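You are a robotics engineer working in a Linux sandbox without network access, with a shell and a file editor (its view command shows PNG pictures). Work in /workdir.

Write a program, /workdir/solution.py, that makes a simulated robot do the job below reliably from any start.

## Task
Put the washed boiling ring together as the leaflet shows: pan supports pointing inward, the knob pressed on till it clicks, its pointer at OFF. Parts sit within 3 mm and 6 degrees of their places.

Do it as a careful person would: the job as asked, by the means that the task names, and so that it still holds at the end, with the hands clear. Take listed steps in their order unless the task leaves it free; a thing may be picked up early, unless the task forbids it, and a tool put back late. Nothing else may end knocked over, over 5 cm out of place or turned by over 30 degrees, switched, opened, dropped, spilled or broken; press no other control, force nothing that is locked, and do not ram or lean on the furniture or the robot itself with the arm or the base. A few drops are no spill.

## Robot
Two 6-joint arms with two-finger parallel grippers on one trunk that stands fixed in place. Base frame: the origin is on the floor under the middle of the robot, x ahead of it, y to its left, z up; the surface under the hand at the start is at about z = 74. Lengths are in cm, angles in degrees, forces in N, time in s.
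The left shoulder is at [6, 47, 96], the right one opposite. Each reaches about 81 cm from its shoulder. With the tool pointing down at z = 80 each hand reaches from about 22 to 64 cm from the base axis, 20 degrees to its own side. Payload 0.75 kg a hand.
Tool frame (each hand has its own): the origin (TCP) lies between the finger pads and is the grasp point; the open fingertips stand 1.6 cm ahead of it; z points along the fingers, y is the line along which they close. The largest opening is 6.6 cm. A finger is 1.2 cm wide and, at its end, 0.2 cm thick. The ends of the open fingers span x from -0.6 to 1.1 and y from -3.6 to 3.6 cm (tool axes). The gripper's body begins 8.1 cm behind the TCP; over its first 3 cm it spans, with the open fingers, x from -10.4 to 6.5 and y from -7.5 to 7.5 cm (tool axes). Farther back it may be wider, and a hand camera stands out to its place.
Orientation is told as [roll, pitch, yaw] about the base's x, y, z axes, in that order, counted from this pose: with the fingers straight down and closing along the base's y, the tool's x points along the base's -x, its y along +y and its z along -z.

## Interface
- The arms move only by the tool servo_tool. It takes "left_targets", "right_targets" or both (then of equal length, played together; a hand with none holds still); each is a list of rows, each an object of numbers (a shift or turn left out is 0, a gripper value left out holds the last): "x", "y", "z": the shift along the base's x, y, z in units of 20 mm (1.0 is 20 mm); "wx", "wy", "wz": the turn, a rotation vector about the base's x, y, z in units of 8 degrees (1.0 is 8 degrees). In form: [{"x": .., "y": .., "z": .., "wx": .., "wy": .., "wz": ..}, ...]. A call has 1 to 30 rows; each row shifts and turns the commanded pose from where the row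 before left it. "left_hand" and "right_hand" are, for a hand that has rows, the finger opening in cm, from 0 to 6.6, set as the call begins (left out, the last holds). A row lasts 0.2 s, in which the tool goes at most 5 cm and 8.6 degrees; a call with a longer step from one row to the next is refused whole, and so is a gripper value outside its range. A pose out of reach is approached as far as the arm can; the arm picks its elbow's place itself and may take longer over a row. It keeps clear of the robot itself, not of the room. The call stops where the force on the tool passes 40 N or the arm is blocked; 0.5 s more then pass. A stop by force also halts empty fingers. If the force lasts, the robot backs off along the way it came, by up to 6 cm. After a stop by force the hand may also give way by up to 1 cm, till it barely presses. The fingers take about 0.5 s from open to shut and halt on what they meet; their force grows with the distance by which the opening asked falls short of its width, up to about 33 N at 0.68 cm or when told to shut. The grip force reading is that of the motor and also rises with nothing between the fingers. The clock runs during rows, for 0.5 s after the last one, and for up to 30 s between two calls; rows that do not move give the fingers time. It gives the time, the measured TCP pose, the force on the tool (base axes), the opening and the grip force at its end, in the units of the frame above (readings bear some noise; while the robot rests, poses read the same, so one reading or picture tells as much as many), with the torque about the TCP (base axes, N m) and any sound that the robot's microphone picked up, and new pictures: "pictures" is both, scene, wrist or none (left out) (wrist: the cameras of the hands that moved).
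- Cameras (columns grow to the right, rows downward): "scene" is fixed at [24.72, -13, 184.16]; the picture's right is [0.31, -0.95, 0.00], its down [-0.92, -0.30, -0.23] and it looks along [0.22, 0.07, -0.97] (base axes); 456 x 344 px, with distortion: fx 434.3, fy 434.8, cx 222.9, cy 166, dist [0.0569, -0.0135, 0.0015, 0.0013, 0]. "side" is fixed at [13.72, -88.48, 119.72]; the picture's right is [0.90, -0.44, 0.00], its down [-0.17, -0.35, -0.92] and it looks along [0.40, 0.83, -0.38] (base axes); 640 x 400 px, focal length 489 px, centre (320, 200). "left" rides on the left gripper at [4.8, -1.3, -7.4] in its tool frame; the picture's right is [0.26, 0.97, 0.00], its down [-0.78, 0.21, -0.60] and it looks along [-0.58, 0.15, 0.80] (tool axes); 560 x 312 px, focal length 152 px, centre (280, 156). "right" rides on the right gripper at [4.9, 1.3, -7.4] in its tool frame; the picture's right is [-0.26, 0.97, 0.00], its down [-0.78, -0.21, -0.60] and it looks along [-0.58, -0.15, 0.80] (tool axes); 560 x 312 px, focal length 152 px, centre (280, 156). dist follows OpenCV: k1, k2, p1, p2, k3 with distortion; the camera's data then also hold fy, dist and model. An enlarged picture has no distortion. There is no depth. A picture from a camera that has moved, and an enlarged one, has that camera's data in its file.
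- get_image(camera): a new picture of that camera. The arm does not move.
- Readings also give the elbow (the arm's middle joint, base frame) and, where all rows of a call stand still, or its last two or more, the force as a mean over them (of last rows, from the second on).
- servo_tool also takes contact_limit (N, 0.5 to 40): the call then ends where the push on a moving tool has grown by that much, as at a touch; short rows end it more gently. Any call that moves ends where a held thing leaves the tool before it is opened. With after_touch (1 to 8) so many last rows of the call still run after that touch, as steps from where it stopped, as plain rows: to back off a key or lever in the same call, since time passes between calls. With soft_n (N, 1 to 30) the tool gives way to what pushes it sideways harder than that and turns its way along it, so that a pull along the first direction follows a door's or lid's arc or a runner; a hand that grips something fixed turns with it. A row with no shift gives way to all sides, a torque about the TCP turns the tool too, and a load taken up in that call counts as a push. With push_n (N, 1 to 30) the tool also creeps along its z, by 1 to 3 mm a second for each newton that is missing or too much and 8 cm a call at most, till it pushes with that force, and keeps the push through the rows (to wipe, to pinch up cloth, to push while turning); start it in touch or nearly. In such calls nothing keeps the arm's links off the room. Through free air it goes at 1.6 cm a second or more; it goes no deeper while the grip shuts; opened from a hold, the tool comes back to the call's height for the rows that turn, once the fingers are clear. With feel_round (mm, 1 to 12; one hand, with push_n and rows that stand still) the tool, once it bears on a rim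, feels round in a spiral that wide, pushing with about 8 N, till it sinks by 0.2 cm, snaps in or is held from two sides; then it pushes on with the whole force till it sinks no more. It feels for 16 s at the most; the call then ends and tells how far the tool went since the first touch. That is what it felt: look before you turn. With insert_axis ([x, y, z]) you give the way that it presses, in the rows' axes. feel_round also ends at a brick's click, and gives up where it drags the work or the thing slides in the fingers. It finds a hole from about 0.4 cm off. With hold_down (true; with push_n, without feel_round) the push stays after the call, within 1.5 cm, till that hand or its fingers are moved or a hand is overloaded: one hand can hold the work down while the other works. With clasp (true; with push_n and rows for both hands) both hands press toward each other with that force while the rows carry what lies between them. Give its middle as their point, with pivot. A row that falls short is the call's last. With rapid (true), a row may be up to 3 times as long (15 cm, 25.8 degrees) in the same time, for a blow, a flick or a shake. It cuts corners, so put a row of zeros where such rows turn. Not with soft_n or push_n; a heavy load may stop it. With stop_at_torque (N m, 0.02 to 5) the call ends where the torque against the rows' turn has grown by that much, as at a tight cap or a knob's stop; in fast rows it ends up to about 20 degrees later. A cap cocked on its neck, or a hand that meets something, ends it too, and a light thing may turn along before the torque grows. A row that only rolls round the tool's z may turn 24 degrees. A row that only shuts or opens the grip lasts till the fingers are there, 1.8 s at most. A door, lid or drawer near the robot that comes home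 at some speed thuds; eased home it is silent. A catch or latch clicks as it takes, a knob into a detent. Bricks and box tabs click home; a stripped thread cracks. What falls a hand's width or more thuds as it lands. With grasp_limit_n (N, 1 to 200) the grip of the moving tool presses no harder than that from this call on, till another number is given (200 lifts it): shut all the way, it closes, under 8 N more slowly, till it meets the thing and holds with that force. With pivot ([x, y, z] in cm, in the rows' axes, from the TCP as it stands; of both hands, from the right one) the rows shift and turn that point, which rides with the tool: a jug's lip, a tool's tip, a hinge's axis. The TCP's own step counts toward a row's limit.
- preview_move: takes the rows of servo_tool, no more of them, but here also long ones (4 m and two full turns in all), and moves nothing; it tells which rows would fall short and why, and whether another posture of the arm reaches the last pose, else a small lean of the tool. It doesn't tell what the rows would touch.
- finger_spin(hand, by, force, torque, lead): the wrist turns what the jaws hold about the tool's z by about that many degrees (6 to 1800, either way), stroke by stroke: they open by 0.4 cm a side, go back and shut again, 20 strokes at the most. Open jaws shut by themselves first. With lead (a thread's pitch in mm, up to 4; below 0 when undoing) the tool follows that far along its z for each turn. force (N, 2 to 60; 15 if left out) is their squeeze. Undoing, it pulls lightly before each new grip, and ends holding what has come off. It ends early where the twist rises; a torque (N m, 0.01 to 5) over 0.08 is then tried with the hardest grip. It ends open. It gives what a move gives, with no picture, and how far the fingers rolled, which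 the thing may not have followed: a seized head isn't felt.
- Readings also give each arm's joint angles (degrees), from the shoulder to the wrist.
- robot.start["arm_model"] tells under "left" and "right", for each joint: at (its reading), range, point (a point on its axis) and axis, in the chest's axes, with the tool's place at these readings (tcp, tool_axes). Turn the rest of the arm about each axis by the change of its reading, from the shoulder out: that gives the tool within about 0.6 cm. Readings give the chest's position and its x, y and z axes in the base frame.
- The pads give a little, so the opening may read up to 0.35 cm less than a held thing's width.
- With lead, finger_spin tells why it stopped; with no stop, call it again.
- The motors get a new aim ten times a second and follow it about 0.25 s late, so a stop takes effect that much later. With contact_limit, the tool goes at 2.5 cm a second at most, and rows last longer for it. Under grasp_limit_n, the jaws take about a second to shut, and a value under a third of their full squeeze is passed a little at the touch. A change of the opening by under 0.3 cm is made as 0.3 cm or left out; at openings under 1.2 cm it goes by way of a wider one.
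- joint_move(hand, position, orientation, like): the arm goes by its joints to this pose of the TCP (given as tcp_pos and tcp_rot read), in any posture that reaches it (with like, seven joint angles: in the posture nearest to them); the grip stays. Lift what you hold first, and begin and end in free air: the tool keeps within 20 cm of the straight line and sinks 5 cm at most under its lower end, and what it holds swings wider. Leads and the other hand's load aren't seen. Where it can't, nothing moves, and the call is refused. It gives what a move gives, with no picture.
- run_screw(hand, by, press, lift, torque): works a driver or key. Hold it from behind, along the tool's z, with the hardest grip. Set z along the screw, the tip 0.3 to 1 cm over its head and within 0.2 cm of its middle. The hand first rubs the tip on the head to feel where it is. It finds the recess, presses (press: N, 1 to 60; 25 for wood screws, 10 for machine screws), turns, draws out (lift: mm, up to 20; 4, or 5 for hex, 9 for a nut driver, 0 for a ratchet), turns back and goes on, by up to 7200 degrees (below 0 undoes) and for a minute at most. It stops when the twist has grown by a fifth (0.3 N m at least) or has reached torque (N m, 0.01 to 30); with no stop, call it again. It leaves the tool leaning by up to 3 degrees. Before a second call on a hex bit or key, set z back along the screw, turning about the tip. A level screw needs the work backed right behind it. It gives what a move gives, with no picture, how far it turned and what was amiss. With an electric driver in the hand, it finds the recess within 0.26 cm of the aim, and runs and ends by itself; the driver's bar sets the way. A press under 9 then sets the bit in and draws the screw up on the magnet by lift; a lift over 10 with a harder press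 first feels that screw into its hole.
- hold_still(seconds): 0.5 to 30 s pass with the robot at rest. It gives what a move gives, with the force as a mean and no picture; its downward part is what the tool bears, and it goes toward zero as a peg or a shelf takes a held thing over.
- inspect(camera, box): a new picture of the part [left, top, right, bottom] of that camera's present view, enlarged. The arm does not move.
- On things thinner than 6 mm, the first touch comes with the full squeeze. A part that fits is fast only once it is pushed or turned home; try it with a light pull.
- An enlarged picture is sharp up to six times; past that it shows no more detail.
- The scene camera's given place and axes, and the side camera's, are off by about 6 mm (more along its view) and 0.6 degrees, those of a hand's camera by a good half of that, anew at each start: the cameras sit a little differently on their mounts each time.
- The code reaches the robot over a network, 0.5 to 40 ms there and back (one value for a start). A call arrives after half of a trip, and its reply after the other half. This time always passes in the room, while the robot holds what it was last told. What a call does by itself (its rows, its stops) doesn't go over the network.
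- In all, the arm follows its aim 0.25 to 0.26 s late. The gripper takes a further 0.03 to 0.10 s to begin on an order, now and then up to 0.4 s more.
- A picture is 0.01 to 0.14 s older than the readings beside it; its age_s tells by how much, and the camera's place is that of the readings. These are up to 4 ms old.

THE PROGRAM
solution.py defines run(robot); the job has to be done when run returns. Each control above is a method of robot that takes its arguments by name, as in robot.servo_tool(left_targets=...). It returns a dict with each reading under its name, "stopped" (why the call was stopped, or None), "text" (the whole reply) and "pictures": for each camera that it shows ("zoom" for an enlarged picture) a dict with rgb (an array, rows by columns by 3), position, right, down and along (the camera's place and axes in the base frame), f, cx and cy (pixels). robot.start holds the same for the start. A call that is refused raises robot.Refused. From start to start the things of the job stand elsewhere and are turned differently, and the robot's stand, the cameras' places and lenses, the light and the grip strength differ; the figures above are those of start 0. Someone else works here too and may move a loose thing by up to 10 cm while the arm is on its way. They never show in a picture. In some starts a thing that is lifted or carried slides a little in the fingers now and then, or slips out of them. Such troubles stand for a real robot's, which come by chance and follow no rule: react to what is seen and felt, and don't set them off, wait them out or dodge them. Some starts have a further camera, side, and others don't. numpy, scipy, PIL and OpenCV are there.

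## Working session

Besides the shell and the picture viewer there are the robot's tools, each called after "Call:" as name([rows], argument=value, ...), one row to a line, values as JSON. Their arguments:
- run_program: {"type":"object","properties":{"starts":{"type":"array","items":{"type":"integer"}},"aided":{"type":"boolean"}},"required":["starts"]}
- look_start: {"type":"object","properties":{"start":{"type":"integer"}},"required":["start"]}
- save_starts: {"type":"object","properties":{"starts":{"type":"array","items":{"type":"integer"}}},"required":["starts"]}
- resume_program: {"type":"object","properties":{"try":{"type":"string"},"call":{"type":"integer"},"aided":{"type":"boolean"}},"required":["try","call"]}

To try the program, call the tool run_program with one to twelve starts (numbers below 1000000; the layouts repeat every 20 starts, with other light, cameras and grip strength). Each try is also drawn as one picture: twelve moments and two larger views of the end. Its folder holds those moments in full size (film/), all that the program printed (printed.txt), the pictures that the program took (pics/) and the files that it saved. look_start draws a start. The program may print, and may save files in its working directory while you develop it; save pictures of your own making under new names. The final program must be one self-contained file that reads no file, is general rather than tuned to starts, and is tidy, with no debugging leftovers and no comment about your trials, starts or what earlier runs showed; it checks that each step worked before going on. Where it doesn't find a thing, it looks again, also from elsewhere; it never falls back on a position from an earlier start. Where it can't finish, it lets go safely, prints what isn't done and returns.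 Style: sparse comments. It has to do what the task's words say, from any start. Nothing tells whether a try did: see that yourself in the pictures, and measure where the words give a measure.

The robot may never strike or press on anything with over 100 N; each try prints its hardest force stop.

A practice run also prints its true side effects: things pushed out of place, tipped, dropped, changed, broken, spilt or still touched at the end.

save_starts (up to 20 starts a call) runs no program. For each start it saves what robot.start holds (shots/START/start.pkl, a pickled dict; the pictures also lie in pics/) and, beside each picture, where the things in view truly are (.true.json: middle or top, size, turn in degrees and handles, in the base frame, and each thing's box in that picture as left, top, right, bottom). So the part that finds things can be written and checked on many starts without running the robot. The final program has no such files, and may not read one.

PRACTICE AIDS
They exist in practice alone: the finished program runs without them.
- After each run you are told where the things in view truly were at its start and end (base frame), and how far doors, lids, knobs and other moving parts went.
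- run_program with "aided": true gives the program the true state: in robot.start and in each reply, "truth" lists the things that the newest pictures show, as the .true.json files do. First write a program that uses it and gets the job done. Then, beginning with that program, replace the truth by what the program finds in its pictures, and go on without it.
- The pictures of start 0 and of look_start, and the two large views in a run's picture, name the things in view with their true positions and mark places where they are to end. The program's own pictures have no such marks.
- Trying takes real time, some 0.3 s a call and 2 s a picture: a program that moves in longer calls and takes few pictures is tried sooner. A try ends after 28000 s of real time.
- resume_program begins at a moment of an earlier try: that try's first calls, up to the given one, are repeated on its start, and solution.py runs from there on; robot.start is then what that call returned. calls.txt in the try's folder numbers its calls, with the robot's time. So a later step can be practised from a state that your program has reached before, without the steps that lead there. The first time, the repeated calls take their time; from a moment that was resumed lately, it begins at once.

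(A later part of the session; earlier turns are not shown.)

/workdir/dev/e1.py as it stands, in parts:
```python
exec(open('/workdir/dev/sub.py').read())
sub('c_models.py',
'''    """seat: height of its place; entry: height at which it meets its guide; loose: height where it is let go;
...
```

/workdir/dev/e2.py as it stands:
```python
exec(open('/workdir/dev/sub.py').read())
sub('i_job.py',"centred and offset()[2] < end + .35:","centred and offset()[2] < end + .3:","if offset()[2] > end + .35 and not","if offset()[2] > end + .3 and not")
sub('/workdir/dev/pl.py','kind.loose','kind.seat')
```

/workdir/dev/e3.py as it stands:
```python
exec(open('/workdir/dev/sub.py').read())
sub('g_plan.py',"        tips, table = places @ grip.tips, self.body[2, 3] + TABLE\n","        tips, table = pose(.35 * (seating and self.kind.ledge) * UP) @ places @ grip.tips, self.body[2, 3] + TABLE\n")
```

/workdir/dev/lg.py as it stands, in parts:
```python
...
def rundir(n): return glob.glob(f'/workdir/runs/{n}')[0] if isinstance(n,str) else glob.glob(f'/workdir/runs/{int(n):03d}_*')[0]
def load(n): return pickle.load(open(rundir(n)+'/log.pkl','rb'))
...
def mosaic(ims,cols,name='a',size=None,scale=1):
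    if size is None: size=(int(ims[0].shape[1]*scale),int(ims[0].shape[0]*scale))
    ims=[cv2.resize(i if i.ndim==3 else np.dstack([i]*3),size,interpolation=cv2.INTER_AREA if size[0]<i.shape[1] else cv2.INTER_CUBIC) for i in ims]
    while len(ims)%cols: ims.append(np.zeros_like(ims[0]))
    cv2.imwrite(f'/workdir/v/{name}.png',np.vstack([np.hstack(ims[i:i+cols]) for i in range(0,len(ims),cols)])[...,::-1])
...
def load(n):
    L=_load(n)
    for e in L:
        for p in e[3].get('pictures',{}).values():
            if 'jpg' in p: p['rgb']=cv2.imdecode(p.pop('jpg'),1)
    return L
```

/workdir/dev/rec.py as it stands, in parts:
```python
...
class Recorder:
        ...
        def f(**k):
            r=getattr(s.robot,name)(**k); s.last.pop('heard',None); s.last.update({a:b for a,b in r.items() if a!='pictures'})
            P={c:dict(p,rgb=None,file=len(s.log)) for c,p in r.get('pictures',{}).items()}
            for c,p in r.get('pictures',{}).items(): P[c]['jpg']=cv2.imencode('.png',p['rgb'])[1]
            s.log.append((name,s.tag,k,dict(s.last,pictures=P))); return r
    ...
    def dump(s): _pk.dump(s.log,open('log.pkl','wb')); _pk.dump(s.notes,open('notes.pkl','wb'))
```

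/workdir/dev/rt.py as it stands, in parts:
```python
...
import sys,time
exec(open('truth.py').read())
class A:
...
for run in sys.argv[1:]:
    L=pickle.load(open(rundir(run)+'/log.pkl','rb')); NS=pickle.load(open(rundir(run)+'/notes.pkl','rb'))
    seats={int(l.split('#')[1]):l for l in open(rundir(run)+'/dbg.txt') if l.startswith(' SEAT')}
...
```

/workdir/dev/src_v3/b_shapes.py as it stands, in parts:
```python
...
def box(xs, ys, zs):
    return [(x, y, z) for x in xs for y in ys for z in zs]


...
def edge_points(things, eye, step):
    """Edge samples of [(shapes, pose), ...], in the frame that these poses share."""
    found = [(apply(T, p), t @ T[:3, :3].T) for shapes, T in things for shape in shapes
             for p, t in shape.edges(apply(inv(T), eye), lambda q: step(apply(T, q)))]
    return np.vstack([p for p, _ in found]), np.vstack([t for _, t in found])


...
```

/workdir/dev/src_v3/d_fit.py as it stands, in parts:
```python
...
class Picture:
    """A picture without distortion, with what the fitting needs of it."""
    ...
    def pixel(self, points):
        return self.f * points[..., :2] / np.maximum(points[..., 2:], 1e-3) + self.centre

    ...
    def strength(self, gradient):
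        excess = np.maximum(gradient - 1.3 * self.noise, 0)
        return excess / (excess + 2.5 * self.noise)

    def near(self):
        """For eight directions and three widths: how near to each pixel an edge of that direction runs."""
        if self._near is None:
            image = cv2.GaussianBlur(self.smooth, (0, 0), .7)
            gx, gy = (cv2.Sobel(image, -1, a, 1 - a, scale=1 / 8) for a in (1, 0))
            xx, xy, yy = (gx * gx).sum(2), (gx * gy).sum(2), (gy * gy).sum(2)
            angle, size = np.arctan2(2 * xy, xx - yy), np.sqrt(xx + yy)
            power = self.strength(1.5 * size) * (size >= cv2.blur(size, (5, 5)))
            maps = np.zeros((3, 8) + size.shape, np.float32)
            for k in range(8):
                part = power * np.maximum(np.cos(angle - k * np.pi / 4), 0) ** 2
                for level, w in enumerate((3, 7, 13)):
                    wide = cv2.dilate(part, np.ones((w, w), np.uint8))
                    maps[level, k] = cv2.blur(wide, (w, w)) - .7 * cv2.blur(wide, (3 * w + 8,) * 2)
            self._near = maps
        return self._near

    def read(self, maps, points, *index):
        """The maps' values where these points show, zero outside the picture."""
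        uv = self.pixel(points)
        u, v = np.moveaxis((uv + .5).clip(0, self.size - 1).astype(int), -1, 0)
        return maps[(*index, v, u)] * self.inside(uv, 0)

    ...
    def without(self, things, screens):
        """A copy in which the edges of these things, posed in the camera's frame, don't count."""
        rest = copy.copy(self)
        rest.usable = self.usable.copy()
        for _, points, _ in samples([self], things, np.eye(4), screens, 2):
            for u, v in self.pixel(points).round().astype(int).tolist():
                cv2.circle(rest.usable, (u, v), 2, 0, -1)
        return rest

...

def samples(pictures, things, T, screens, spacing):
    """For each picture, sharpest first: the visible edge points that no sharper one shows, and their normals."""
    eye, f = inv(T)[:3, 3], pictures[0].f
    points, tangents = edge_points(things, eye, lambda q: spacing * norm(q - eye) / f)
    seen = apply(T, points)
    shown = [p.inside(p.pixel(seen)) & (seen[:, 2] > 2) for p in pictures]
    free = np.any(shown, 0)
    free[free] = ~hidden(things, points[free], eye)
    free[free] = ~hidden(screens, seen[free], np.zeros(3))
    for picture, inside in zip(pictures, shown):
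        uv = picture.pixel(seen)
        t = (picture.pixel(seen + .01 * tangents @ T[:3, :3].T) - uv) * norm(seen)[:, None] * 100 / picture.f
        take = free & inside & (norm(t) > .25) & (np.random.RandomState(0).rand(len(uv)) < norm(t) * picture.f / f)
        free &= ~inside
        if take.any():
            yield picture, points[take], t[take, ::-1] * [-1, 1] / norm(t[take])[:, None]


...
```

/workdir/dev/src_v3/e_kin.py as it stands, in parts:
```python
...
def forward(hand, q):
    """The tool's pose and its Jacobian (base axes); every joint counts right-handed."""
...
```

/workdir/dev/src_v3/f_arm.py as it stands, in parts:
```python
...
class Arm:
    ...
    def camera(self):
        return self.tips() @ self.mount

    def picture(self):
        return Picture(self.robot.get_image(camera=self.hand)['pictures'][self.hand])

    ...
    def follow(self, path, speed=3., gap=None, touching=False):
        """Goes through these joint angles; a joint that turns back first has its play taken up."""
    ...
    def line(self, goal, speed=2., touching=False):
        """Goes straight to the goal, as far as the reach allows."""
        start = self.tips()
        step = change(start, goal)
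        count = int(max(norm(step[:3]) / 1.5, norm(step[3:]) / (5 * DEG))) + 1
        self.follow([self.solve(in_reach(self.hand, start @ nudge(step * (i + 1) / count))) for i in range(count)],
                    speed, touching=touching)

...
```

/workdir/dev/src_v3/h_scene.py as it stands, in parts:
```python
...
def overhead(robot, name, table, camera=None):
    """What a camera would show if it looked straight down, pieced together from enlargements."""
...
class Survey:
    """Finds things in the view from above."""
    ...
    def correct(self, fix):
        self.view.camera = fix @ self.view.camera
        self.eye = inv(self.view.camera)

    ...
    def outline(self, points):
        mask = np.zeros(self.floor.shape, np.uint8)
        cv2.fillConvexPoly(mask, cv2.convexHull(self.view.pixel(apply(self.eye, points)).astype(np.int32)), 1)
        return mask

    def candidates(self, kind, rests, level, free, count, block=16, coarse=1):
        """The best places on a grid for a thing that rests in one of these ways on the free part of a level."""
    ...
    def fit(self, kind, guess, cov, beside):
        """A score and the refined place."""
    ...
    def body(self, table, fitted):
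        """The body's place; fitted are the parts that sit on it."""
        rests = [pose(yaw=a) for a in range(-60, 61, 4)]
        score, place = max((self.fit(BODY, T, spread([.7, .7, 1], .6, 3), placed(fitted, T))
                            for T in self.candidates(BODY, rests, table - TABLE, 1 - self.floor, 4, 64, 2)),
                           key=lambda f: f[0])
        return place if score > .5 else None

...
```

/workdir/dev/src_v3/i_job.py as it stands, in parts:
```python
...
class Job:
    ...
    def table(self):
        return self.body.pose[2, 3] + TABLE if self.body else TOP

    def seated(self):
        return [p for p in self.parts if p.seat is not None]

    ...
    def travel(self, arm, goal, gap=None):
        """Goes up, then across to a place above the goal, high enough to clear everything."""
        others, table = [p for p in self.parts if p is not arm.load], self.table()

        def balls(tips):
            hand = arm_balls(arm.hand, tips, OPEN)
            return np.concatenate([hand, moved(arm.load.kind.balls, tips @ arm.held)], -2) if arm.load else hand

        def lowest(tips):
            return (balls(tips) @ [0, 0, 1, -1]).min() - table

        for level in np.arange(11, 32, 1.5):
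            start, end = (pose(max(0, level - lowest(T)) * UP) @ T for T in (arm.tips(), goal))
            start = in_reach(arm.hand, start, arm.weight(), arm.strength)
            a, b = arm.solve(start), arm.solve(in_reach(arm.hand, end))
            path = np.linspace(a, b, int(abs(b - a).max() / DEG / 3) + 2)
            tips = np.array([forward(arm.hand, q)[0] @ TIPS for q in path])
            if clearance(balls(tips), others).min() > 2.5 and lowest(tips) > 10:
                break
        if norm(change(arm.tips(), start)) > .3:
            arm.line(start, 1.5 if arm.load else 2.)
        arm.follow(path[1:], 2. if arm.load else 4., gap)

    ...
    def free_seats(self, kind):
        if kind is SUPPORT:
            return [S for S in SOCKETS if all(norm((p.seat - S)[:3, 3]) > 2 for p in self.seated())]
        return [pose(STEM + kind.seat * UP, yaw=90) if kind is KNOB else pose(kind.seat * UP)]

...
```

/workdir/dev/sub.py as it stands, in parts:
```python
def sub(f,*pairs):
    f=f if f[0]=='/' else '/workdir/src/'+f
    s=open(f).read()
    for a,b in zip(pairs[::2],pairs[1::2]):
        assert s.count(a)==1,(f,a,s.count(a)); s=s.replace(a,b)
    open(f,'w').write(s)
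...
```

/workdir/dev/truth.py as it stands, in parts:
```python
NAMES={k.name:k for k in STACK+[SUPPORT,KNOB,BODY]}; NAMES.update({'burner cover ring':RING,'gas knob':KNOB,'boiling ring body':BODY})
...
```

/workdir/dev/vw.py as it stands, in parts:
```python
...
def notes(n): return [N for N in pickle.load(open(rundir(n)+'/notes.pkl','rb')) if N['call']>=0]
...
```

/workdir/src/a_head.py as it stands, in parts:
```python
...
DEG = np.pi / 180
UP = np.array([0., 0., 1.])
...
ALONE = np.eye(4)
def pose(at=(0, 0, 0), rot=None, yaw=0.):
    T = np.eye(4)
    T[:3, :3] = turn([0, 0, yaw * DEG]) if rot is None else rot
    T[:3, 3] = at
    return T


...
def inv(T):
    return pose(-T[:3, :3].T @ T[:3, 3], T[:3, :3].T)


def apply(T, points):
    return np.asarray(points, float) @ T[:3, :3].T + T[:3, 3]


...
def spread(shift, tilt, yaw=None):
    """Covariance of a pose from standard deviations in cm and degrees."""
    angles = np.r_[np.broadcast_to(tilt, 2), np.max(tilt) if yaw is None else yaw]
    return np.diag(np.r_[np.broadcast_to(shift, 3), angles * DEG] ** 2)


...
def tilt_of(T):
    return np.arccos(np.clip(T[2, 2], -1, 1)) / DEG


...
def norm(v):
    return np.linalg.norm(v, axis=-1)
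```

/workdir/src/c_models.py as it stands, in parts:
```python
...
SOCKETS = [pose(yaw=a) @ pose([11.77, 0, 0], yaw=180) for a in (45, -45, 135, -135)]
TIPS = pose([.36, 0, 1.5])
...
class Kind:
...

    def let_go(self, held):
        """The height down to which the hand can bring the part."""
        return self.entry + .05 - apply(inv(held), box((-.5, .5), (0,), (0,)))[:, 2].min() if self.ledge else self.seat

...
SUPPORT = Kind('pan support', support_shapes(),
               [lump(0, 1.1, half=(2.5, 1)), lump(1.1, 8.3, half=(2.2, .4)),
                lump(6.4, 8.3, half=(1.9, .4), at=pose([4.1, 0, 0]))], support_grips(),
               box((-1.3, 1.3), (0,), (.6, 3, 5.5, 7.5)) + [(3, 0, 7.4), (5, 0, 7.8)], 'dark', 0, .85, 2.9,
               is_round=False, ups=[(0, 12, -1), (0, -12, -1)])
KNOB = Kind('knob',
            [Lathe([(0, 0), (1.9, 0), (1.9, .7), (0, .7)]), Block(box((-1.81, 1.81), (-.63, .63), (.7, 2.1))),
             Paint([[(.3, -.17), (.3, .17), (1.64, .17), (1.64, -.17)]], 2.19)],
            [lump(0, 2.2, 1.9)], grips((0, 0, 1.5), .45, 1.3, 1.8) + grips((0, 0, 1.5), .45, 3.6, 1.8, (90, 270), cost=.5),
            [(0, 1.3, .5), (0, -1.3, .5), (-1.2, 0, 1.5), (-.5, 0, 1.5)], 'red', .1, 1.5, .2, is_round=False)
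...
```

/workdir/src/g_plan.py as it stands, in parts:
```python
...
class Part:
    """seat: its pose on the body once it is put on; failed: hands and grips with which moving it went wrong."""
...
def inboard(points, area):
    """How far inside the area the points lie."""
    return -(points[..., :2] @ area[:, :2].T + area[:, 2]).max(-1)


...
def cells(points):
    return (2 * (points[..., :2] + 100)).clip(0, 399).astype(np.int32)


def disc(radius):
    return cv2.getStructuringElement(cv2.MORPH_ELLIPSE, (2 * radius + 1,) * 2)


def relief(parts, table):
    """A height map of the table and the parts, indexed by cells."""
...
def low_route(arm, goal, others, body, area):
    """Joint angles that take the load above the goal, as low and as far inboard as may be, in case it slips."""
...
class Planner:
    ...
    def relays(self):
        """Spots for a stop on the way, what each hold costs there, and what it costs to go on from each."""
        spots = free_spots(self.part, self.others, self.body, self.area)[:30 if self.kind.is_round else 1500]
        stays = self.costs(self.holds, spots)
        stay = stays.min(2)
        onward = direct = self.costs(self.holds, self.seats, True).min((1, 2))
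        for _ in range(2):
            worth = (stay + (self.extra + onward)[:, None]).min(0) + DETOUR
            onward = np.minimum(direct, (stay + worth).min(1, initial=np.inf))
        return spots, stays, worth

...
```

View /workdir/v/a.png

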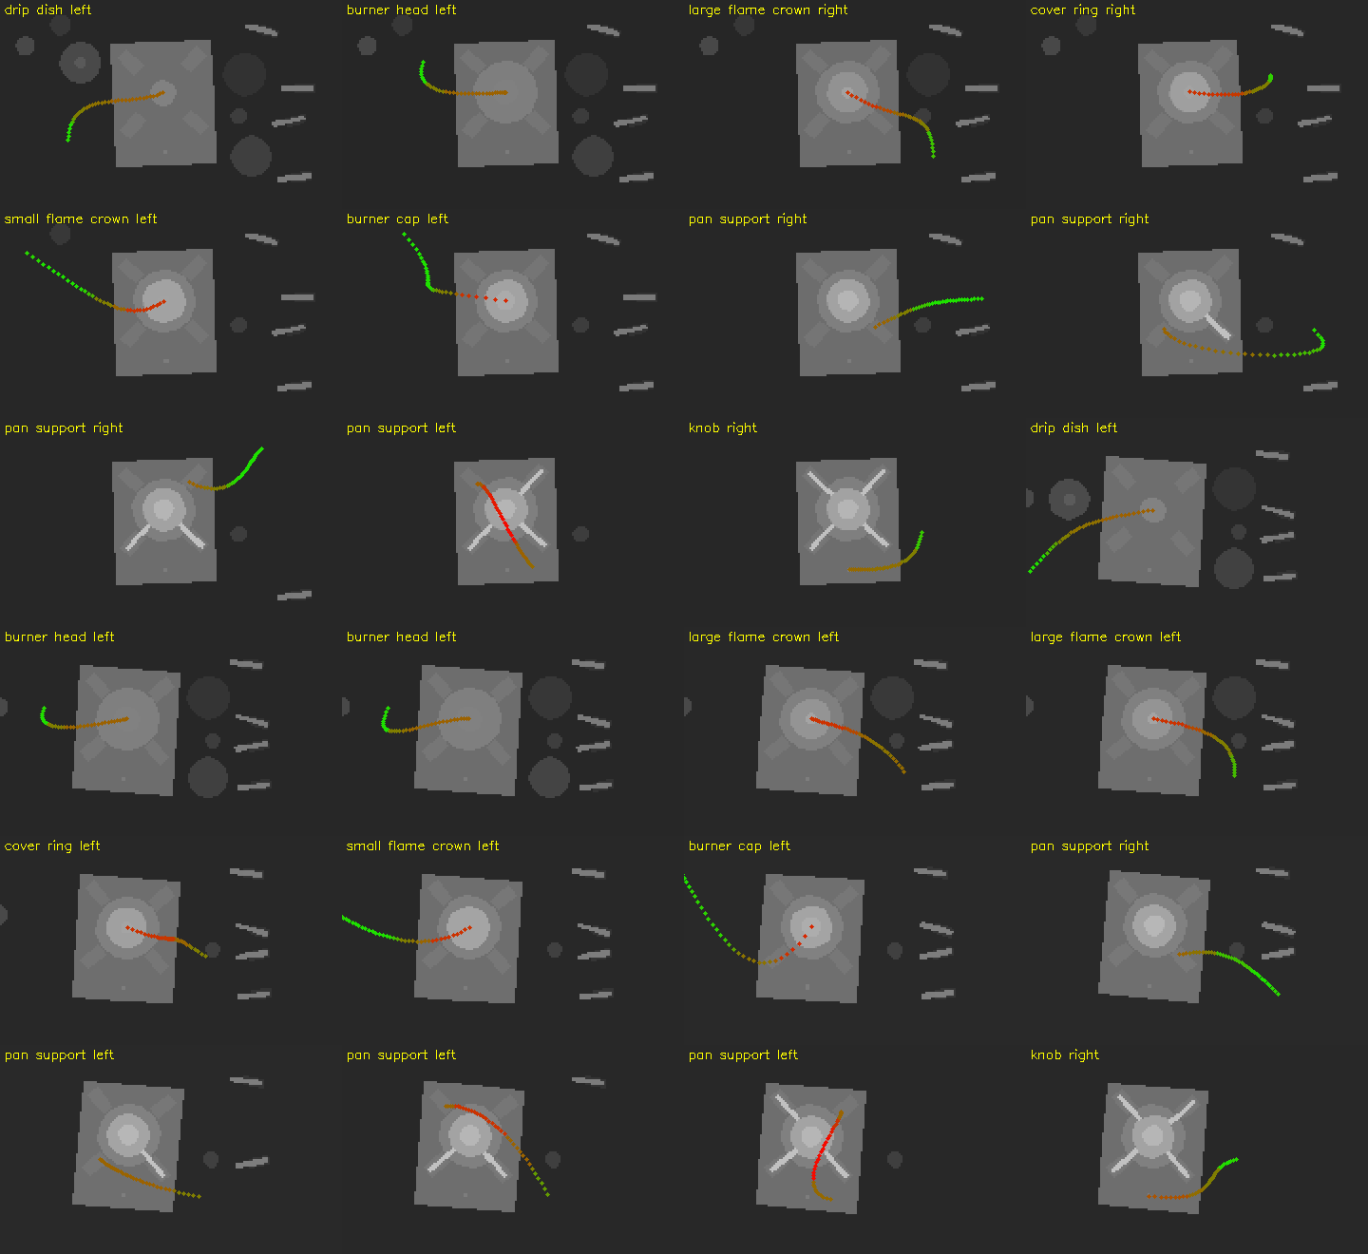

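```bash
cd /workdir; cat > /tmp/e.py <<'E'
exec(open('/workdir/dev/sub.py').read())
sub('i_job.py','''        others, table = [p for p in self.parts if p is not arm.load], self.table()

''','''        others, table = [p for p in self.parts if p is not arm.load], self.table()
        path = low_route(arm, goal, others, self.body.pose, self.area) if arm.load else None
        if path is not None:
            arm.line(forward(arm.hand, path[0])[0] @ TIPS, 1.)
            return arm.follow(path[1:], 1.5)

''','''            return [S for S in SOCKETS if all(norm((p.seat - S)[:3, 3]) > 2 for p in self.seated())]
''','''            free = [S for S in SOCKETS if all(norm((p.seat - S)[:3, 3]) > 2 for p in self.seated())]
            return [S for S in free if S[0, 3] > 0] or free
''')
sub('g_plan.py','''        stay = stays.min(2)
''','''        stays += 1.5 * np.exp(-inboard(spots[:, :3, 3], self.area) / 6)[:, None]
        stay = stays.min(2)
''')
sub('d_fit.py','''            power = self.strength(1.5 * size) * (size >= cv2.blur(size, (5, 5)))
''','''            power = self.strength(1.5 * size) * (size >= cv2.blur(size, (5, 5))) * self.usable
''','''        rest.usable = self.usable.copy()
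''','''        rest._near, rest.usable = None, self.usable.copy()
''')
E
python /tmp/e.py; cd dev; cat > dr.py <<'E'
from eng import *
import sys,time
exec(open('truth.py').read())
class Replay:
    def __init__(s,L,i): s.q=list(L[i:i+12])
    def get_image(s,**k): return s.q.pop(0)[3]
    def inspect(s,**k):
        if s.q[0][0]=='inspect': s.last=s.q.pop(0)[3]
        return s.last
def hp(L,c):
    out=[]
    while L[c][0] in('inspect','get_image'): out.insert(0,list(L[c][3]['pictures'].values())[0]); c-=1
    return out
D=[];ims=[]
for run in sorted(glob.glob('/workdir/runs/03[23]_*')):
    run=run.split('/')[-1]; L=load(run); NS=pickle.load(open(rundir(run)+'/notes.pkl','rb'))
    for N in NS:
        if N['call']!=-2: continue
        st=[M for M in NS if M['call']==-1 and M['at']==N['at']-1][-1]; d=pickle.loads(st['state'])
        v=overhead(Replay(L,N['at']),'scene',74.)
        data=dict(rgb=v.rgb,position=v.camera[:3,3],right=[0,-1,0],down=[-1,0,0],along=-UP,f=v.f,cx=v.centre[0]+.5,cy=v.centre[1]+.5)
        D.append(dict(run=run,kind=N['kind'],truth=N['truth'],drop=N['drop'],state=d,over=data,views=[dict(V,pics=hp(L,V['call'])) for V in N['views']]))
        u,w=v.pixel(apply(inv(v.camera),N['truth']['centre'])).astype(int); im=np.pad(v.rgb,((100,100),(100,100),(0,0)))[w:w+200,u:u+200].copy()
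        cv2.putText(im,f"{len(D)-1} {N['kind'][-7:]} {N['truth']['tilt']:.0f}",(4,14),0,.5,(255,255,0),1); ims.append(im)
pickle.dump(D,open('drops.pkl','wb')); mosaic(ims,7,scale=.95); print(len(D), D[0]['truth'])
E
python dr.py
```

```text
Traceback (most recent call last):
  File "/workdir/dev/dr.py", line 20, in <module>
    v=overhead(Replay(L,N['at']),'scene',74.)
  File "h_scene.py", line 32, in overhead
  File "/workdir/dev/dr.py", line 8, in inspect
    if s.q[0][0]=='inspect': s.last=s.q.pop(0)[3]
       ~~~^^^
IndexError: list index out of range
```

View /workdir/v/a.png

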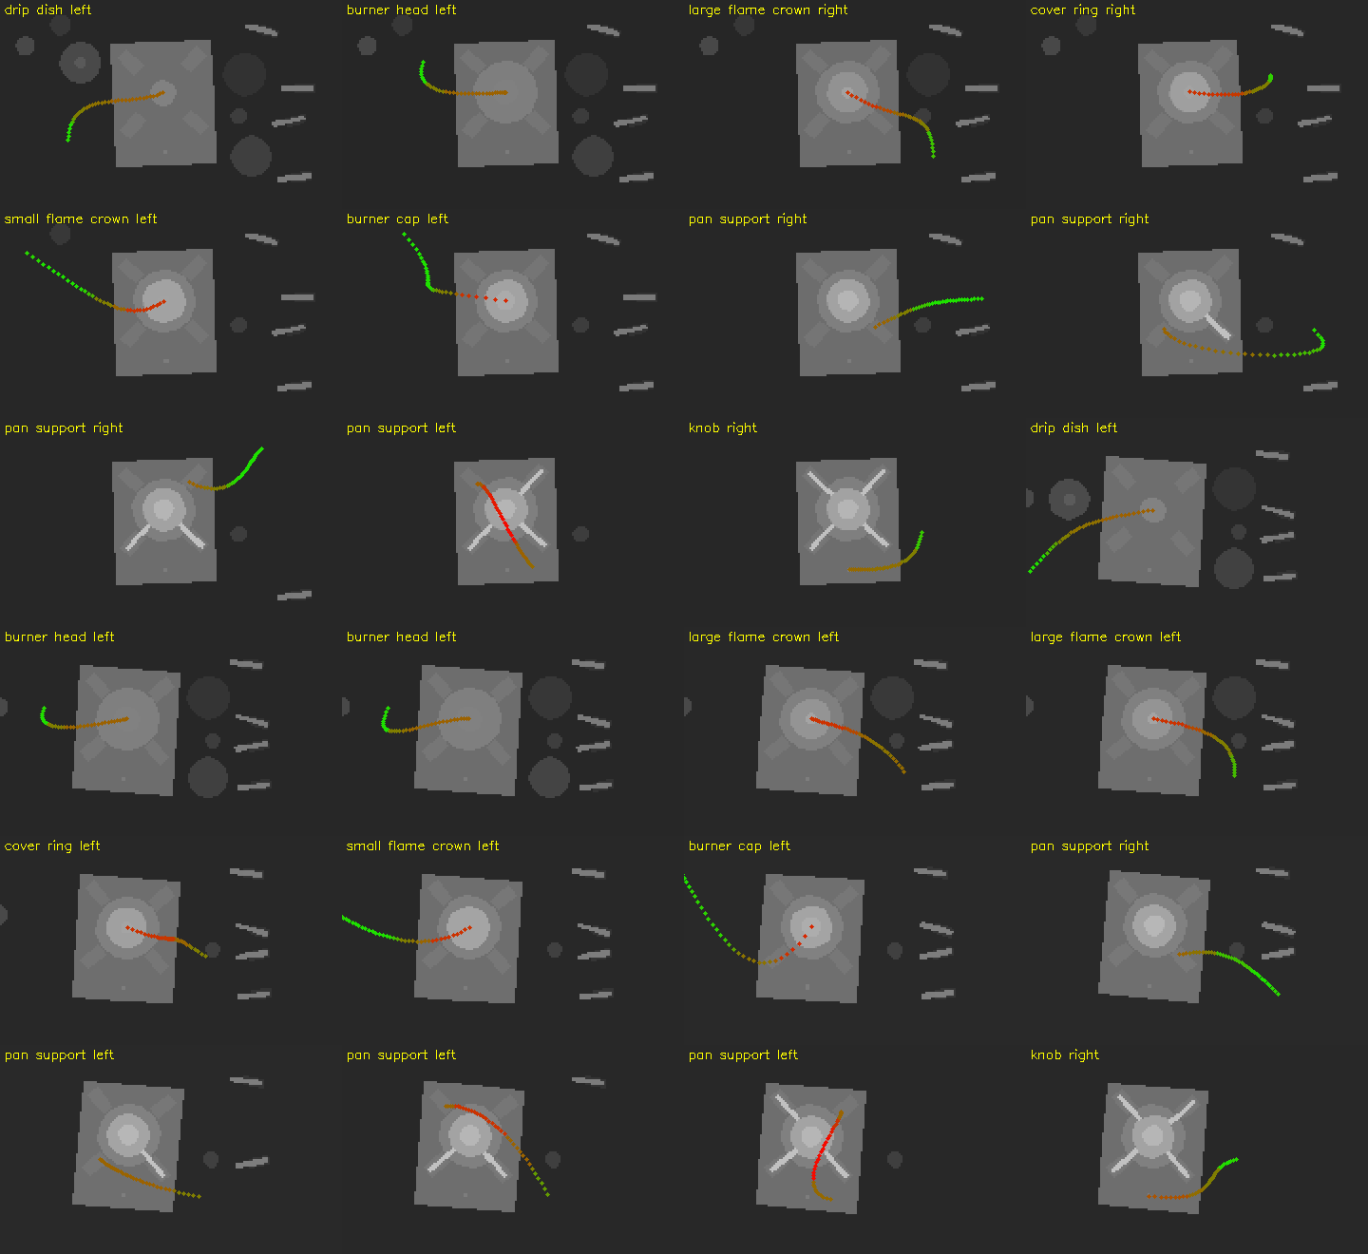

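```bash
cd /workdir/dev; sed -i 's/L\[i:i+12\]/L[i:i+30]+[L[0]]/' dr.py; python dr.py
```

```text
36 {'name': 'large flame crown', 'centre': [44.9, 2.1, 85.1], 'size': [10.4, 10.4, 2.2], 'yaw': -48.0, 'tilt': 27, 'foot_top_z': [81.6, 88.6]}
```

View /workdir/v/a.png

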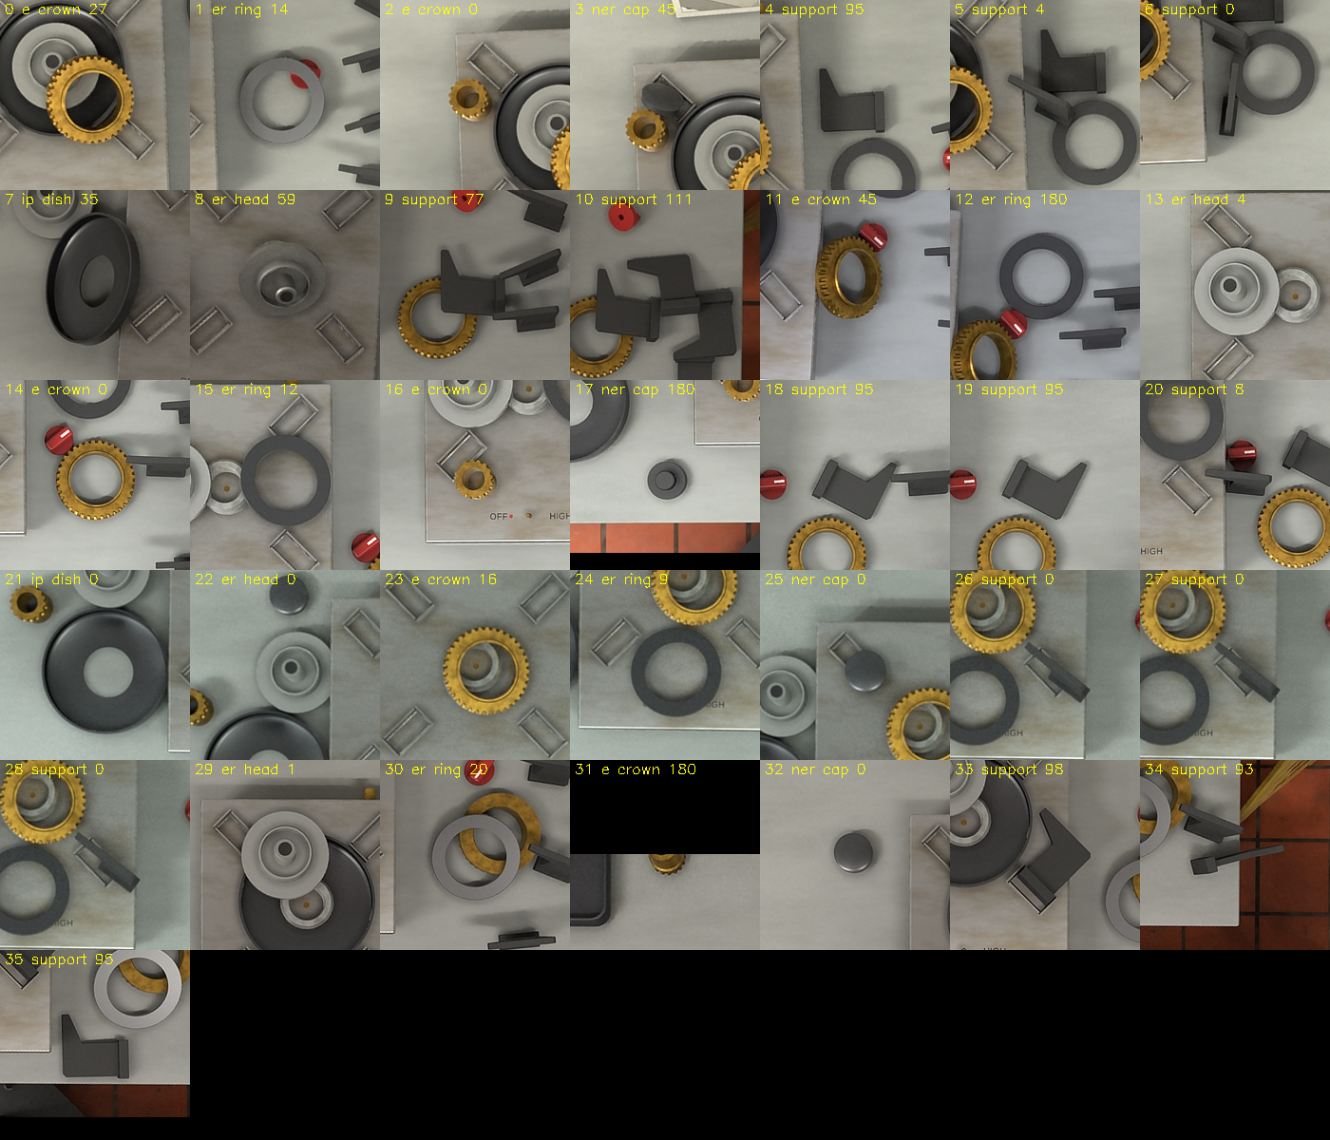

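```bash
cd /workdir; cat > /tmp/e.py <<'E'
exec(open('/workdir/dev/sub.py').read())
open('/workdir/src/h_scene.py','a').write('''
    def fallen(self, kind, known, area, table):
        """The likeliest poses of a part that may lie in any way, on the table or on the known things."""
        self.view = self.view.without([(p.kind.shapes, self.eye @ p.pose) for p in known], [])
        grid = np.reshape(box(range(20, 86), range(-62, 66), (table,)), (-1, 3))
        free = self.outline(grid[inboard(grid, area) > -12]) > self.floor
        if kind in (SUPPORT, KNOB):
            free &= cv2.dilate(self.colours[kind.colour], disc(3)) > .5
        ground, found = cv2.erode(relief(known, table), disc(1)), []
        for T in self.candidates(kind, kind.tumbles(), table + 6, free, 60, 32):
            ray = self.view.camera[:3, 3] - apply(T, kind.middle)
            shifts = np.arange(-6, 14, .25)[:, None] * ray / ray[2]
            points = apply(T, edge_points([(kind.shapes, ALONE)], 99 * UP, lambda _: .7)[0]) + shifts[:, None]
            clear = (points[..., 2] > ground[tuple(np.moveaxis(cells(points), -1, 0))]).all(1)
            found.append(self.fit(kind, pose(shifts[clear.argmax()]) @ T, spread([.4, .4, .5], 6), known))
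        return sorted(found, key=lambda f: -f[0])
''')
sub('c_models.py','''    def let_go(self''','''    def tumbles(self):
        """Poses with the middle at the origin that cover all ways of lying."""
        count = np.arange(120)
        angles = np.c_[count * 137.5, np.arccos(1 - count / 59.5) / DEG]
        return [pose(rot=Rotation.from_euler('ZYZ', [*pair, yaw], degrees=True).as_matrix()) @ pose(-self.middle)
                for pair in angles for yaw in range(0, 360, 360 if self.is_round else 24)]

    def let_go(self''')
E
python /tmp/e.py; cd dev; cat > fs.py <<'E'
from eng import *
import sys,time
exec(open('truth.py').read())
D=pickle.load(open('drops.pkl','rb'))
def setup(i):
    d=D[i]; st=d['state']; known=[Part(NAMES[n],T) for n,T,_ in st['parts'] if n!='junk']
    for p,(n,T,s) in zip(known,[x for x in st['parts'] if x[0]!='junk']): p.seat=s
    S=Survey(Picture(d['over'])); S.correct(known[0].pose@inv(st['body_in_scene']))
    return d,S,known,NAMES[d['kind']]
def err(d,kind,T): return norm(apply(T,kind.middle)-d['truth']['centre']),tilt_of(T)-d['truth']['tilt']
if __name__=='__main__':
  for i in map(int,sys.argv[1:]):
    d,S,known,kind=setup(i); t0=time.time(); H=S.fallen(kind,known,d['state']['area'],known[0].pose[2,3]-7)
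    pickle.dump(H,open(f'/tmp/H{i}.pkl','wb')); E=[err(d,kind,T) for _,T in H]
    good=[j for j,e in enumerate(E) if e[0]<2.5 and abs(e[1])<15]; near=[j for j,e in enumerate(E) if e[0]<6]
    print(i,kind.name[-7:],d['truth']['tilt'],'top',f'{H[0][0]:.2f} {E[0][0]:.1f} {E[0][1]:.0f}','| near',near[:1],'good',[(j,round(float(H[j][0]),2),round(float(E[j][0]),1),round(float(E[j][1]))) for j in good[:2]],f'{time.time()-t0:.0f}s',flush=True)
E
(OMP_NUM_THREADS=1 python fs.py $(seq 0 35) > fs.out 2>&1 &); cd ..; dev/mk.sh rec.py truth.py dbg.py; sleep 45; cat dev/fs.out
```

```text
0 e crown 27 top 1.39 0.8 148 | near [0] good [(2, 1.35, 0.5, -3), (6, 1.32, 1.9, -13)] 20s
1 er ring 14 top 1.05 0.4 -7 | near [0] good [(0, 1.05, 0.4, -7), (2, 1.05, 0.2, -8)] 13s
```

Call:
run_program(starts=[110], aided=true)

```text
start 110: the program ran to its end; ended at 1153 s after 753 calls; force stops 0; side effects: none; picture: runs/035_start110/film.png
truly, at the start (base frame, cm): boiling ring body middle [47.1, 6.4, 78.5], turned -88.0 degrees; pan support middle [34.3, -25.9, 78.1], turned -99.0 degrees; pan support middle [41.1, -26.6, 78.1], turned -72.0 degrees; pan support middle [49.0, -26.4, 78.1], turned -74.0 degrees; pan support middle [57.5, -26.0, 78.1], turned -119.0 degrees; drip dish middle [38.1, 33.9, 74.9], turned -4.0 degrees; burner head middle [55.6, 27.1, 76.5], turned -91.0 degrees; large flame crown middle [35.7, -14.8, 75.1], turned -90.0 degrees; burner cover ring middle [59.1, -14.8, 74.4], turned -92.0 degrees; small flame crown middle [54.8, 39.3, 75.7], turned 125.0 degrees; burner cap middle [63.8, 39.0, 74.8], turned 4.0 degrees; gas knob middle [47.1, -18.0, 75.1], turned -100.0 degrees
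truly, at the end (base frame, cm): boiling ring body middle [47.1, 6.4, 78.5], turned -88.0 degrees; pan support middle [56.4, -0.2, 85.1], turned -42.0 degrees; pan support middle [41.8, 13.2, 85.1], turned 137.0 degrees; pan support middle [55.9, 13.8, 85.1], turned 49.0 degrees; pan support middle [42.3, -0.9, 85.1], turned -133.0 degrees; drip dish middle [49.2, 6.3, 81.9], turned 46.0 degrees; burner head middle [49.1, 6.4, 83.9], turned -147.0 degrees; large flame crown middle [49.0, 6.5, 84.9], turned -34.0 degrees; burner cover ring middle [48.9, 6.5, 85.8], turned -13.0 degrees; small flame crown middle [49.2, 6.4, 85.5], turned 87.0 degrees; burner cap middle [49.2, 6.3, 87.4], turned -24.0 degrees; gas knob middle [33.4, 5.9, 82.1], turned -88.0 degrees
Looking again: the left arm stopped: stopped in row 6 (left hand): the held thing left the tool; the commanded
Looking again: the left arm stopped: stopped in row 8 (left hand): the held thing left the tool; the commanded
The boiling ring is put together.
 cpu 190
```

```bash
cd /workdir; cat dev/fs.out; grep -v '   body\|   load\|   part\|   dip\|pressed\|lifted' runs/035_start110/dbg.txt | cut -c1-170
```

```text
0 e crown 27 top 1.39 0.8 148 | near [0] good [(2, 1.35, 0.5, -3), (6, 1.32, 1.9, -13)] 20s
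1 er ring 14 top 1.05 0.4 -7 | near [0] good [(0, 1.05, 0.4, -7), (2, 1.05, 0.2, -8)] 13s
2 e crown 0 top 1.41 0.7 163 | near [0] good [(3, 1.39, 0.8, 5), (5, 1.37, 0.3, 2)] 12s
3 ner cap 45 top 1.26 27.3 9 | near [4] good [(21, 0.97, 0.8, 4), (33, 0.84, 1.2, 5)] 8s
4 support 95 top 1.22 23.5 -66 | near [1] good [(1, 1.2, 1.1, 2), (3, 1.17, 0.5, -1)] 33s
5 support 4 top 1.13 27.6 140 | near [5] good [(5, 1.05, 0.3, 0)] 33s
6 support 0 top 1.13 36.5 144 | near [10] good [(10, 0.95, 0.4, 4), (42, 0.66, 1.1, 15)] 33s
7 ip dish 35 top 1.25 25.9 32 | near [3] good [(3, 1.12, 0.6, 0), (4, 1.01, 2.3, -4)] 20s
8 er head 59 top 1.17 16.9 21 | near [4] good [(4, 1.12, 0.5, -7), (20, 1.02, 1.3, 1)] 18s
9 support 77 top 1.25 2.7 3 | near [0] good [(3, 1.19, 2.1, -1)] 32s
10 support 111 top 1.21 13.4 -1 | near [14] good [] 33s
11 e crown 45 top 1.32 0.4 2 | near [0] good [(0, 1.32, 0.4, 2), (3, 1.19, 1.0, 1)] 20s
12 er ring 180 top 1.36 1.6 -153 | near [0] good [(5, 1.34, 1.1, -8), (6, 1.34, 0.5, -2)] 13s
13 er head 4 top 1.38 0.6 152 | near [0] good [(1, 1.37, 0.5, 1), (2, 1.37, 0.8, 0)] 17s
14 e crown 0 top 1.45 1.6 2 | near [0] good [(0, 1.45, 1.6, 2), (1, 1.44, 1.5, 1)] 20s
15 er ring 12 top 1.32 0.7 3 | near [0] good [(0, 1.32, 0.7, 3), (2, 1.31, 1.0, 15)] 13s
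16 e crown 0 top 1.42 0.5 13 | near [0] good [(0, 1.42, 0.5, 13), (3, 1.39, 0.2, 1)] 11s
17 ner cap 180 top 1.44 2.8 -10 | near [0] good [(2, 1.41, 2.4, -12), (3, 1.41, 1.4, -9)] 8s
18 support 95 top 1.40 2.6 2 | near [0] good [(1, 1.4, 1.0, -4), (2, 1.39, 1.0, -1)] 32s
19 support 95 top 1.42 2.6 3 | near [0] good [(2, 1.41, 1.0, -1), (3, 1.4, 1.0, -3)] 36s
20 support 8 top 1.40 12.9 84 | near [14] good [] 37s
21 ip dish 0 top 1.17 1.9 4 | near [0] good [(0, 1.17, 1.9, 4), (1, 1.17, 0.7, 2)] 17s
22 er head 0 top 1.41 0.8 1 | near [0] good [(0, 1.41, 0.8, 1), (1, 1.39, 0.6, 2)] 15s
23 e crown 16 top 1.43 0.8 154 | near [0] good [(1, 1.42, 0.2, -3), (3, 1.4, 0.3, -7)] 18s
24 er ring 9 top 1.38 1.6 148 | near [0] good [(5, 1.37, 0.3, -5), (7, 1.36, 0.9, 12)] 12s
25 ner cap 0 top 1.32 0.5 28 | near [0] good [(2, 1.27, 0.2, 2), (3, 1.27, 0.2, 6)] 8s
26 support 0 top 1.16 2.7 71 | near [0] good [] 33s
27 support 0 top 1.28 25.9 87 | near [1] good [] 33s
28 support 0 top 1.24 25.4 93 | near [2] good [] 32s
29 er head 1 top 1.45 2.3 156 | near [0] good [(2, 1.43, 1.0, 1), (4, 1.41, 1.0, 1)] 17s
30 er ring 20 top 0.99 1.6 -6 | near [0] good [(0, 0.99, 1.6, -6), (2, 0.98, 0.3, -5)] 13s
31 e crown 180 top 1.17 70.6 -99 | near [] good [] 11s
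32 ner cap 0 top 1.44 0.9 11 | near [0] good [(0, 1.44, 0.9, 11), (1, 1.42, 1.0, 11)] 8s
33 support 98 top 1.21 21.6 -97 | near [2] good [(2, 1.18, 0.6, 0), (31, 0.86, 2.3, -12)] 33s
34 support 93 top 1.28 3.0 4 | near [0] good [(3, 1.21, 1.3, 12), (14, 1.11, 1.6, 5)] 35s
35 support 95 top 1.41 0.8 -0 | near [0] good [(0, 1.41, 0.8, 0), (1, 1.4, 0.7, -2)] 33s
CAL left [-0.00 0.17 0.24 0.93 0.33 0.83] [49.04 6.67 80.89] tilt 0.0 yaw 2.2 true [49.10 6.47 81.00] tilt 0.0 yaw 2.0
CAL right [0.55 0.19 0.20 -1.11 -0.64 -1.52] [49.01 6.59 80.84] tilt 0.0 yaw 2.3 true [49.10 6.47 81.00] tilt 0.0 yaw 2.0
  view #44 found 11 of 11
SURVEY #44 t=88 e crown [54.6 39.5 75.5]; support [40.9 -26.6 78.0]; e crown [35.5 -14.8 75.0]; support [48.9 -26.4 78.0]; ner cap [63.7 39.2 74.7]; knob [47.1 -18.0 75.0
TAKE drip dish left lean 0 w 0.3 cost 0.1 at [37.83 33.96 73.67] tilt 0.8 yaw -0.0 #44 t=88
 SEAT [0.00 0.00 0.00] tilt 0.0 yaw 10.0 #59
   settle False #73 [0.08 0.03 0.23]
   CHECK drip dish OK #98 m=0.84 n=279 q=0.63/0.63 d[0.0 -0.1 -0.0 -0.4 0.1 0.0] [0.03 -0.12 -0.04] tilt 0.4 yaw 10.0  TRUE c[0.10 -0.17 0.90] err[-0.06 0.06 -0.04] tilt 
TAKE burner head left lean -14 w 2.6 cost 0.1 at [55.53 27.36 73.86] tilt 0.3 yaw -0.0 #98 t=164
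 SEAT [0.00 0.00 0.40] tilt 0.0 yaw -50.0 #114
Looking again: the left arm stopped: stopped in row 6 (left hand): the held thing left the tool; the commanded pose is now the measured one.
  view #127 found 10 of 10
SURVEY #127 t=196 e crown [35.4 -14.8 75.1]; e crown [54.7 39.6 75.5]; support [40.9 -26.6 78.0]; support [48.8 -26.4 78.0]; ner cap [63.7 39.2 74.7]; knob [47.0 -18.0 75
TAKE burner head left lean 14 w 2.6 cost 0.4 at [55.69 27.11 73.79] tilt 1.3 yaw -0.0 #127 t=196
 SEAT [0.00 0.00 0.40] tilt 0.0 yaw 170.0 #147
Looking again: the left arm stopped: stopped in row 8 (left hand): the held thing left the tool; the commanded pose is now the measured one.
  view #161 found 10 of 10
SURVEY #161 t=251 e crown [54.7 39.6 75.5]; e crown [35.4 -14.8 75.1]; support [48.8 -26.4 78.0]; support [40.9 -26.6 78.0]; knob [47.0 -18.0 75.0]; ner cap [63.8 39.2 74
TAKE burner head left lean -14 w 2.6 cost 0.2 at [58.11 26.49 73.87] tilt 0.4 yaw -0.0 #161 t=251
 SEAT [0.00 0.00 0.40] tilt 0.0 yaw -50.0 #181
   CHECK burner head OK #216 m=0.84 n=728 q=0.60/0.60 d[0.0 -0.0 0.0 -0.1 0.0 0.0] [-0.02 -0.02 0.44] tilt 0.1 yaw -50.0  TRUE c[0.10 -0.07 2.90] err[-0.11 0.05 0.04] til
TAKE large flame crown right lean -35 w 1.8 cost 3.7 at [35.46 -14.78 74.03] tilt 3.7 yaw -0.0 #217 t=347
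 SEAT [0.00 0.00 2.80] tilt 0.0 yaw -160.0 #235
   CHECK large flame crown OK #264 m=0.82 n=561 q=0.59/0.59 d[-0.0 0.1 -0.0 0.2 -0.1 0.0] [0.06 -0.10 2.79] tilt 0.2 yaw -160.0  TRUE c[0.20 -0.08 3.90] err[-0.14 -0.02 -
TAKE cover ring right lean -28 w 1.7 cost 2.6 at [59.00 -14.76 74.43] tilt 4.6 yaw -0.0 #264 t=410
 SEAT [0.00 0.00 4.42] tilt 0.0 yaw -160.0 #284
   CHECK cover ring OK #312 m=0.96 n=272 q=0.78/0.78 d[-0.1 0.1 0.0 0.1 0.3 0.0] [0.10 -0.06 4.46] tilt 0.3 yaw -160.0  TRUE c[0.20 -0.08 4.90] err[-0.10 0.02 -0.01] tilt
TAKE small flame crown left lean -14 w 4.6 cost 0.4 at [54.72 39.56 73.91] tilt 0.5 yaw 0.0 #314 t=481
 SEAT [0.00 0.00 2.80] tilt 0.0 yaw -40.0 #330
   CHECK small flame crown OK #362 m=0.75 n=298 q=0.55/0.55 d[0.1 0.1 0.0 -0.3 -0.4 -0.0] [0.12 -0.03 2.82] tilt 0.5 yaw -40.0  TRUE c[0.10 -0.07 4.50] err[0.02 0.06 0.02
TAKE burner cap left lean -14 w 5.0 cost 0.3 at [63.78 39.18 74.00] tilt 0.5 yaw 0.0 #362 t=542
 SEAT [0.00 0.00 5.50] tilt 0.0 yaw -40.0 #380
   CHECK burner cap OK #413 m=0.95 n=210 q=0.73/0.73 d[0.2 0.0 0.1 -0.5 -0.4 0.0] [0.13 -0.08 5.58] tilt 0.6 yaw -40.0  TRUE c[0.20 -0.18 6.40] err[-0.06 0.10 0.03] tilt 
TAKE pan support right lean -39 w 4.4 cost 2.9 at [33.79 -27.65 74.01] tilt 0.3 yaw 81.1 #414 t=640
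 SEAT [8.32 -8.32 0.00] tilt 0.0 yaw 135.0 #431
   CHECK pan support OK #464 m=0.96 n=258 q=0.75/0.75 d[0.1 -0.2 -0.1 -0.3 -0.3 -0.1] [8.34 -8.10 -0.10] tilt 0.5 yaw 134.9  TRUE c[7.06 -6.92 4.10] err[0.03 0.03 -0.04] 
TAKE pan support right lean -21 w 0.8 cost 5.2 RELAY at [49.29 -28.06 73.95] tilt 0.3 yaw 105.9 #464 t=703
 LAY [36.11 4.02 80.93] tilt 0.0 yaw -98.4 #483
TAKE pan support left lean 33 w 4.4 cost 1.9 at [36.11 4.11 80.93] tilt 0.0 yaw -98.4 #501 t=790
 SEAT [8.32 8.32 0.00] tilt 0.0 yaw -135.0 #520
   CHECK pan support OK #551 m=0.90 n=396 q=0.63/0.63 d[0.0 -0.0 -0.1 0.3 -0.4 1.6] [8.32 8.32 -0.11] tilt 0.5 yaw -133.4  TRUE c[7.05 7.09 4.10] err[0.07 -0.00 -0.05] ti
TAKE pan support right lean -14 w 0.8 cost 0.1 at [56.60 -27.57 73.95] tilt 0.9 yaw 61.2 #554 t=873
 SEAT [-8.32 -8.32 0.00] tilt 0.0 yaw 45.0 #572
   CHECK pan support OK #605 m=0.80 n=196 q=0.58/0.55 d[-0.0 0.0 0.0 -0.2 -0.0 0.2] [-8.38 -8.33 0.03] tilt 0.2 yaw 45.2  TRUE c[-7.05 -7.13 4.10] err[-0.10 0.06 0.08] ti
TAKE pan support right lean -21 w 0.8 cost 3.1 RELAY at [41.39 -28.23 73.94] tilt 0.3 yaw 108.4 #605 t=934
 LAY [37.18 4.76 80.92] tilt 0.0 yaw 62.7 #623
TAKE pan support left lean -7 w 0.8 cost 0.3 at [37.31 4.81 80.92] tilt 0.0 yaw 62.7 #639 t=1000
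 SEAT [-8.32 8.32 0.00] tilt 0.0 yaw -45.0 #657
   CHECK pan support OK #686 m=0.82 n=210 q=0.54/0.54 d[0.1 -0.0 -0.1 -0.2 -0.6 -0.5] [-8.29 8.28 -0.10] tilt 0.7 yaw -45.5  TRUE c[-7.06 6.98 4.10] err[-0.03 0.09 -0.03]
TAKE knob right lean -14 w 1.3 cost 0.3 at [47.04 -17.98 73.96] tilt 1.7 yaw 79.7 #687 t=1064
 SEAT [-15.80 0.00 0.10] tilt 0.0 yaw 90.0 #703
   SAID #738 ['heard: snap'] F [-7 -13 23]
   CHECK knob OK #750 m=0.82 n=392 q=0.65/0.65 d[-0.0 0.0 -0.0 -0.3 0.1 -0.2] [-15.81 -0.00 0.05] tilt 0.3 yaw 89.8  TRUE c[-15.71 -0.02 1.10] err[-0.10 0.02 0.05] tilt 0
The boiling ring is put together.
```

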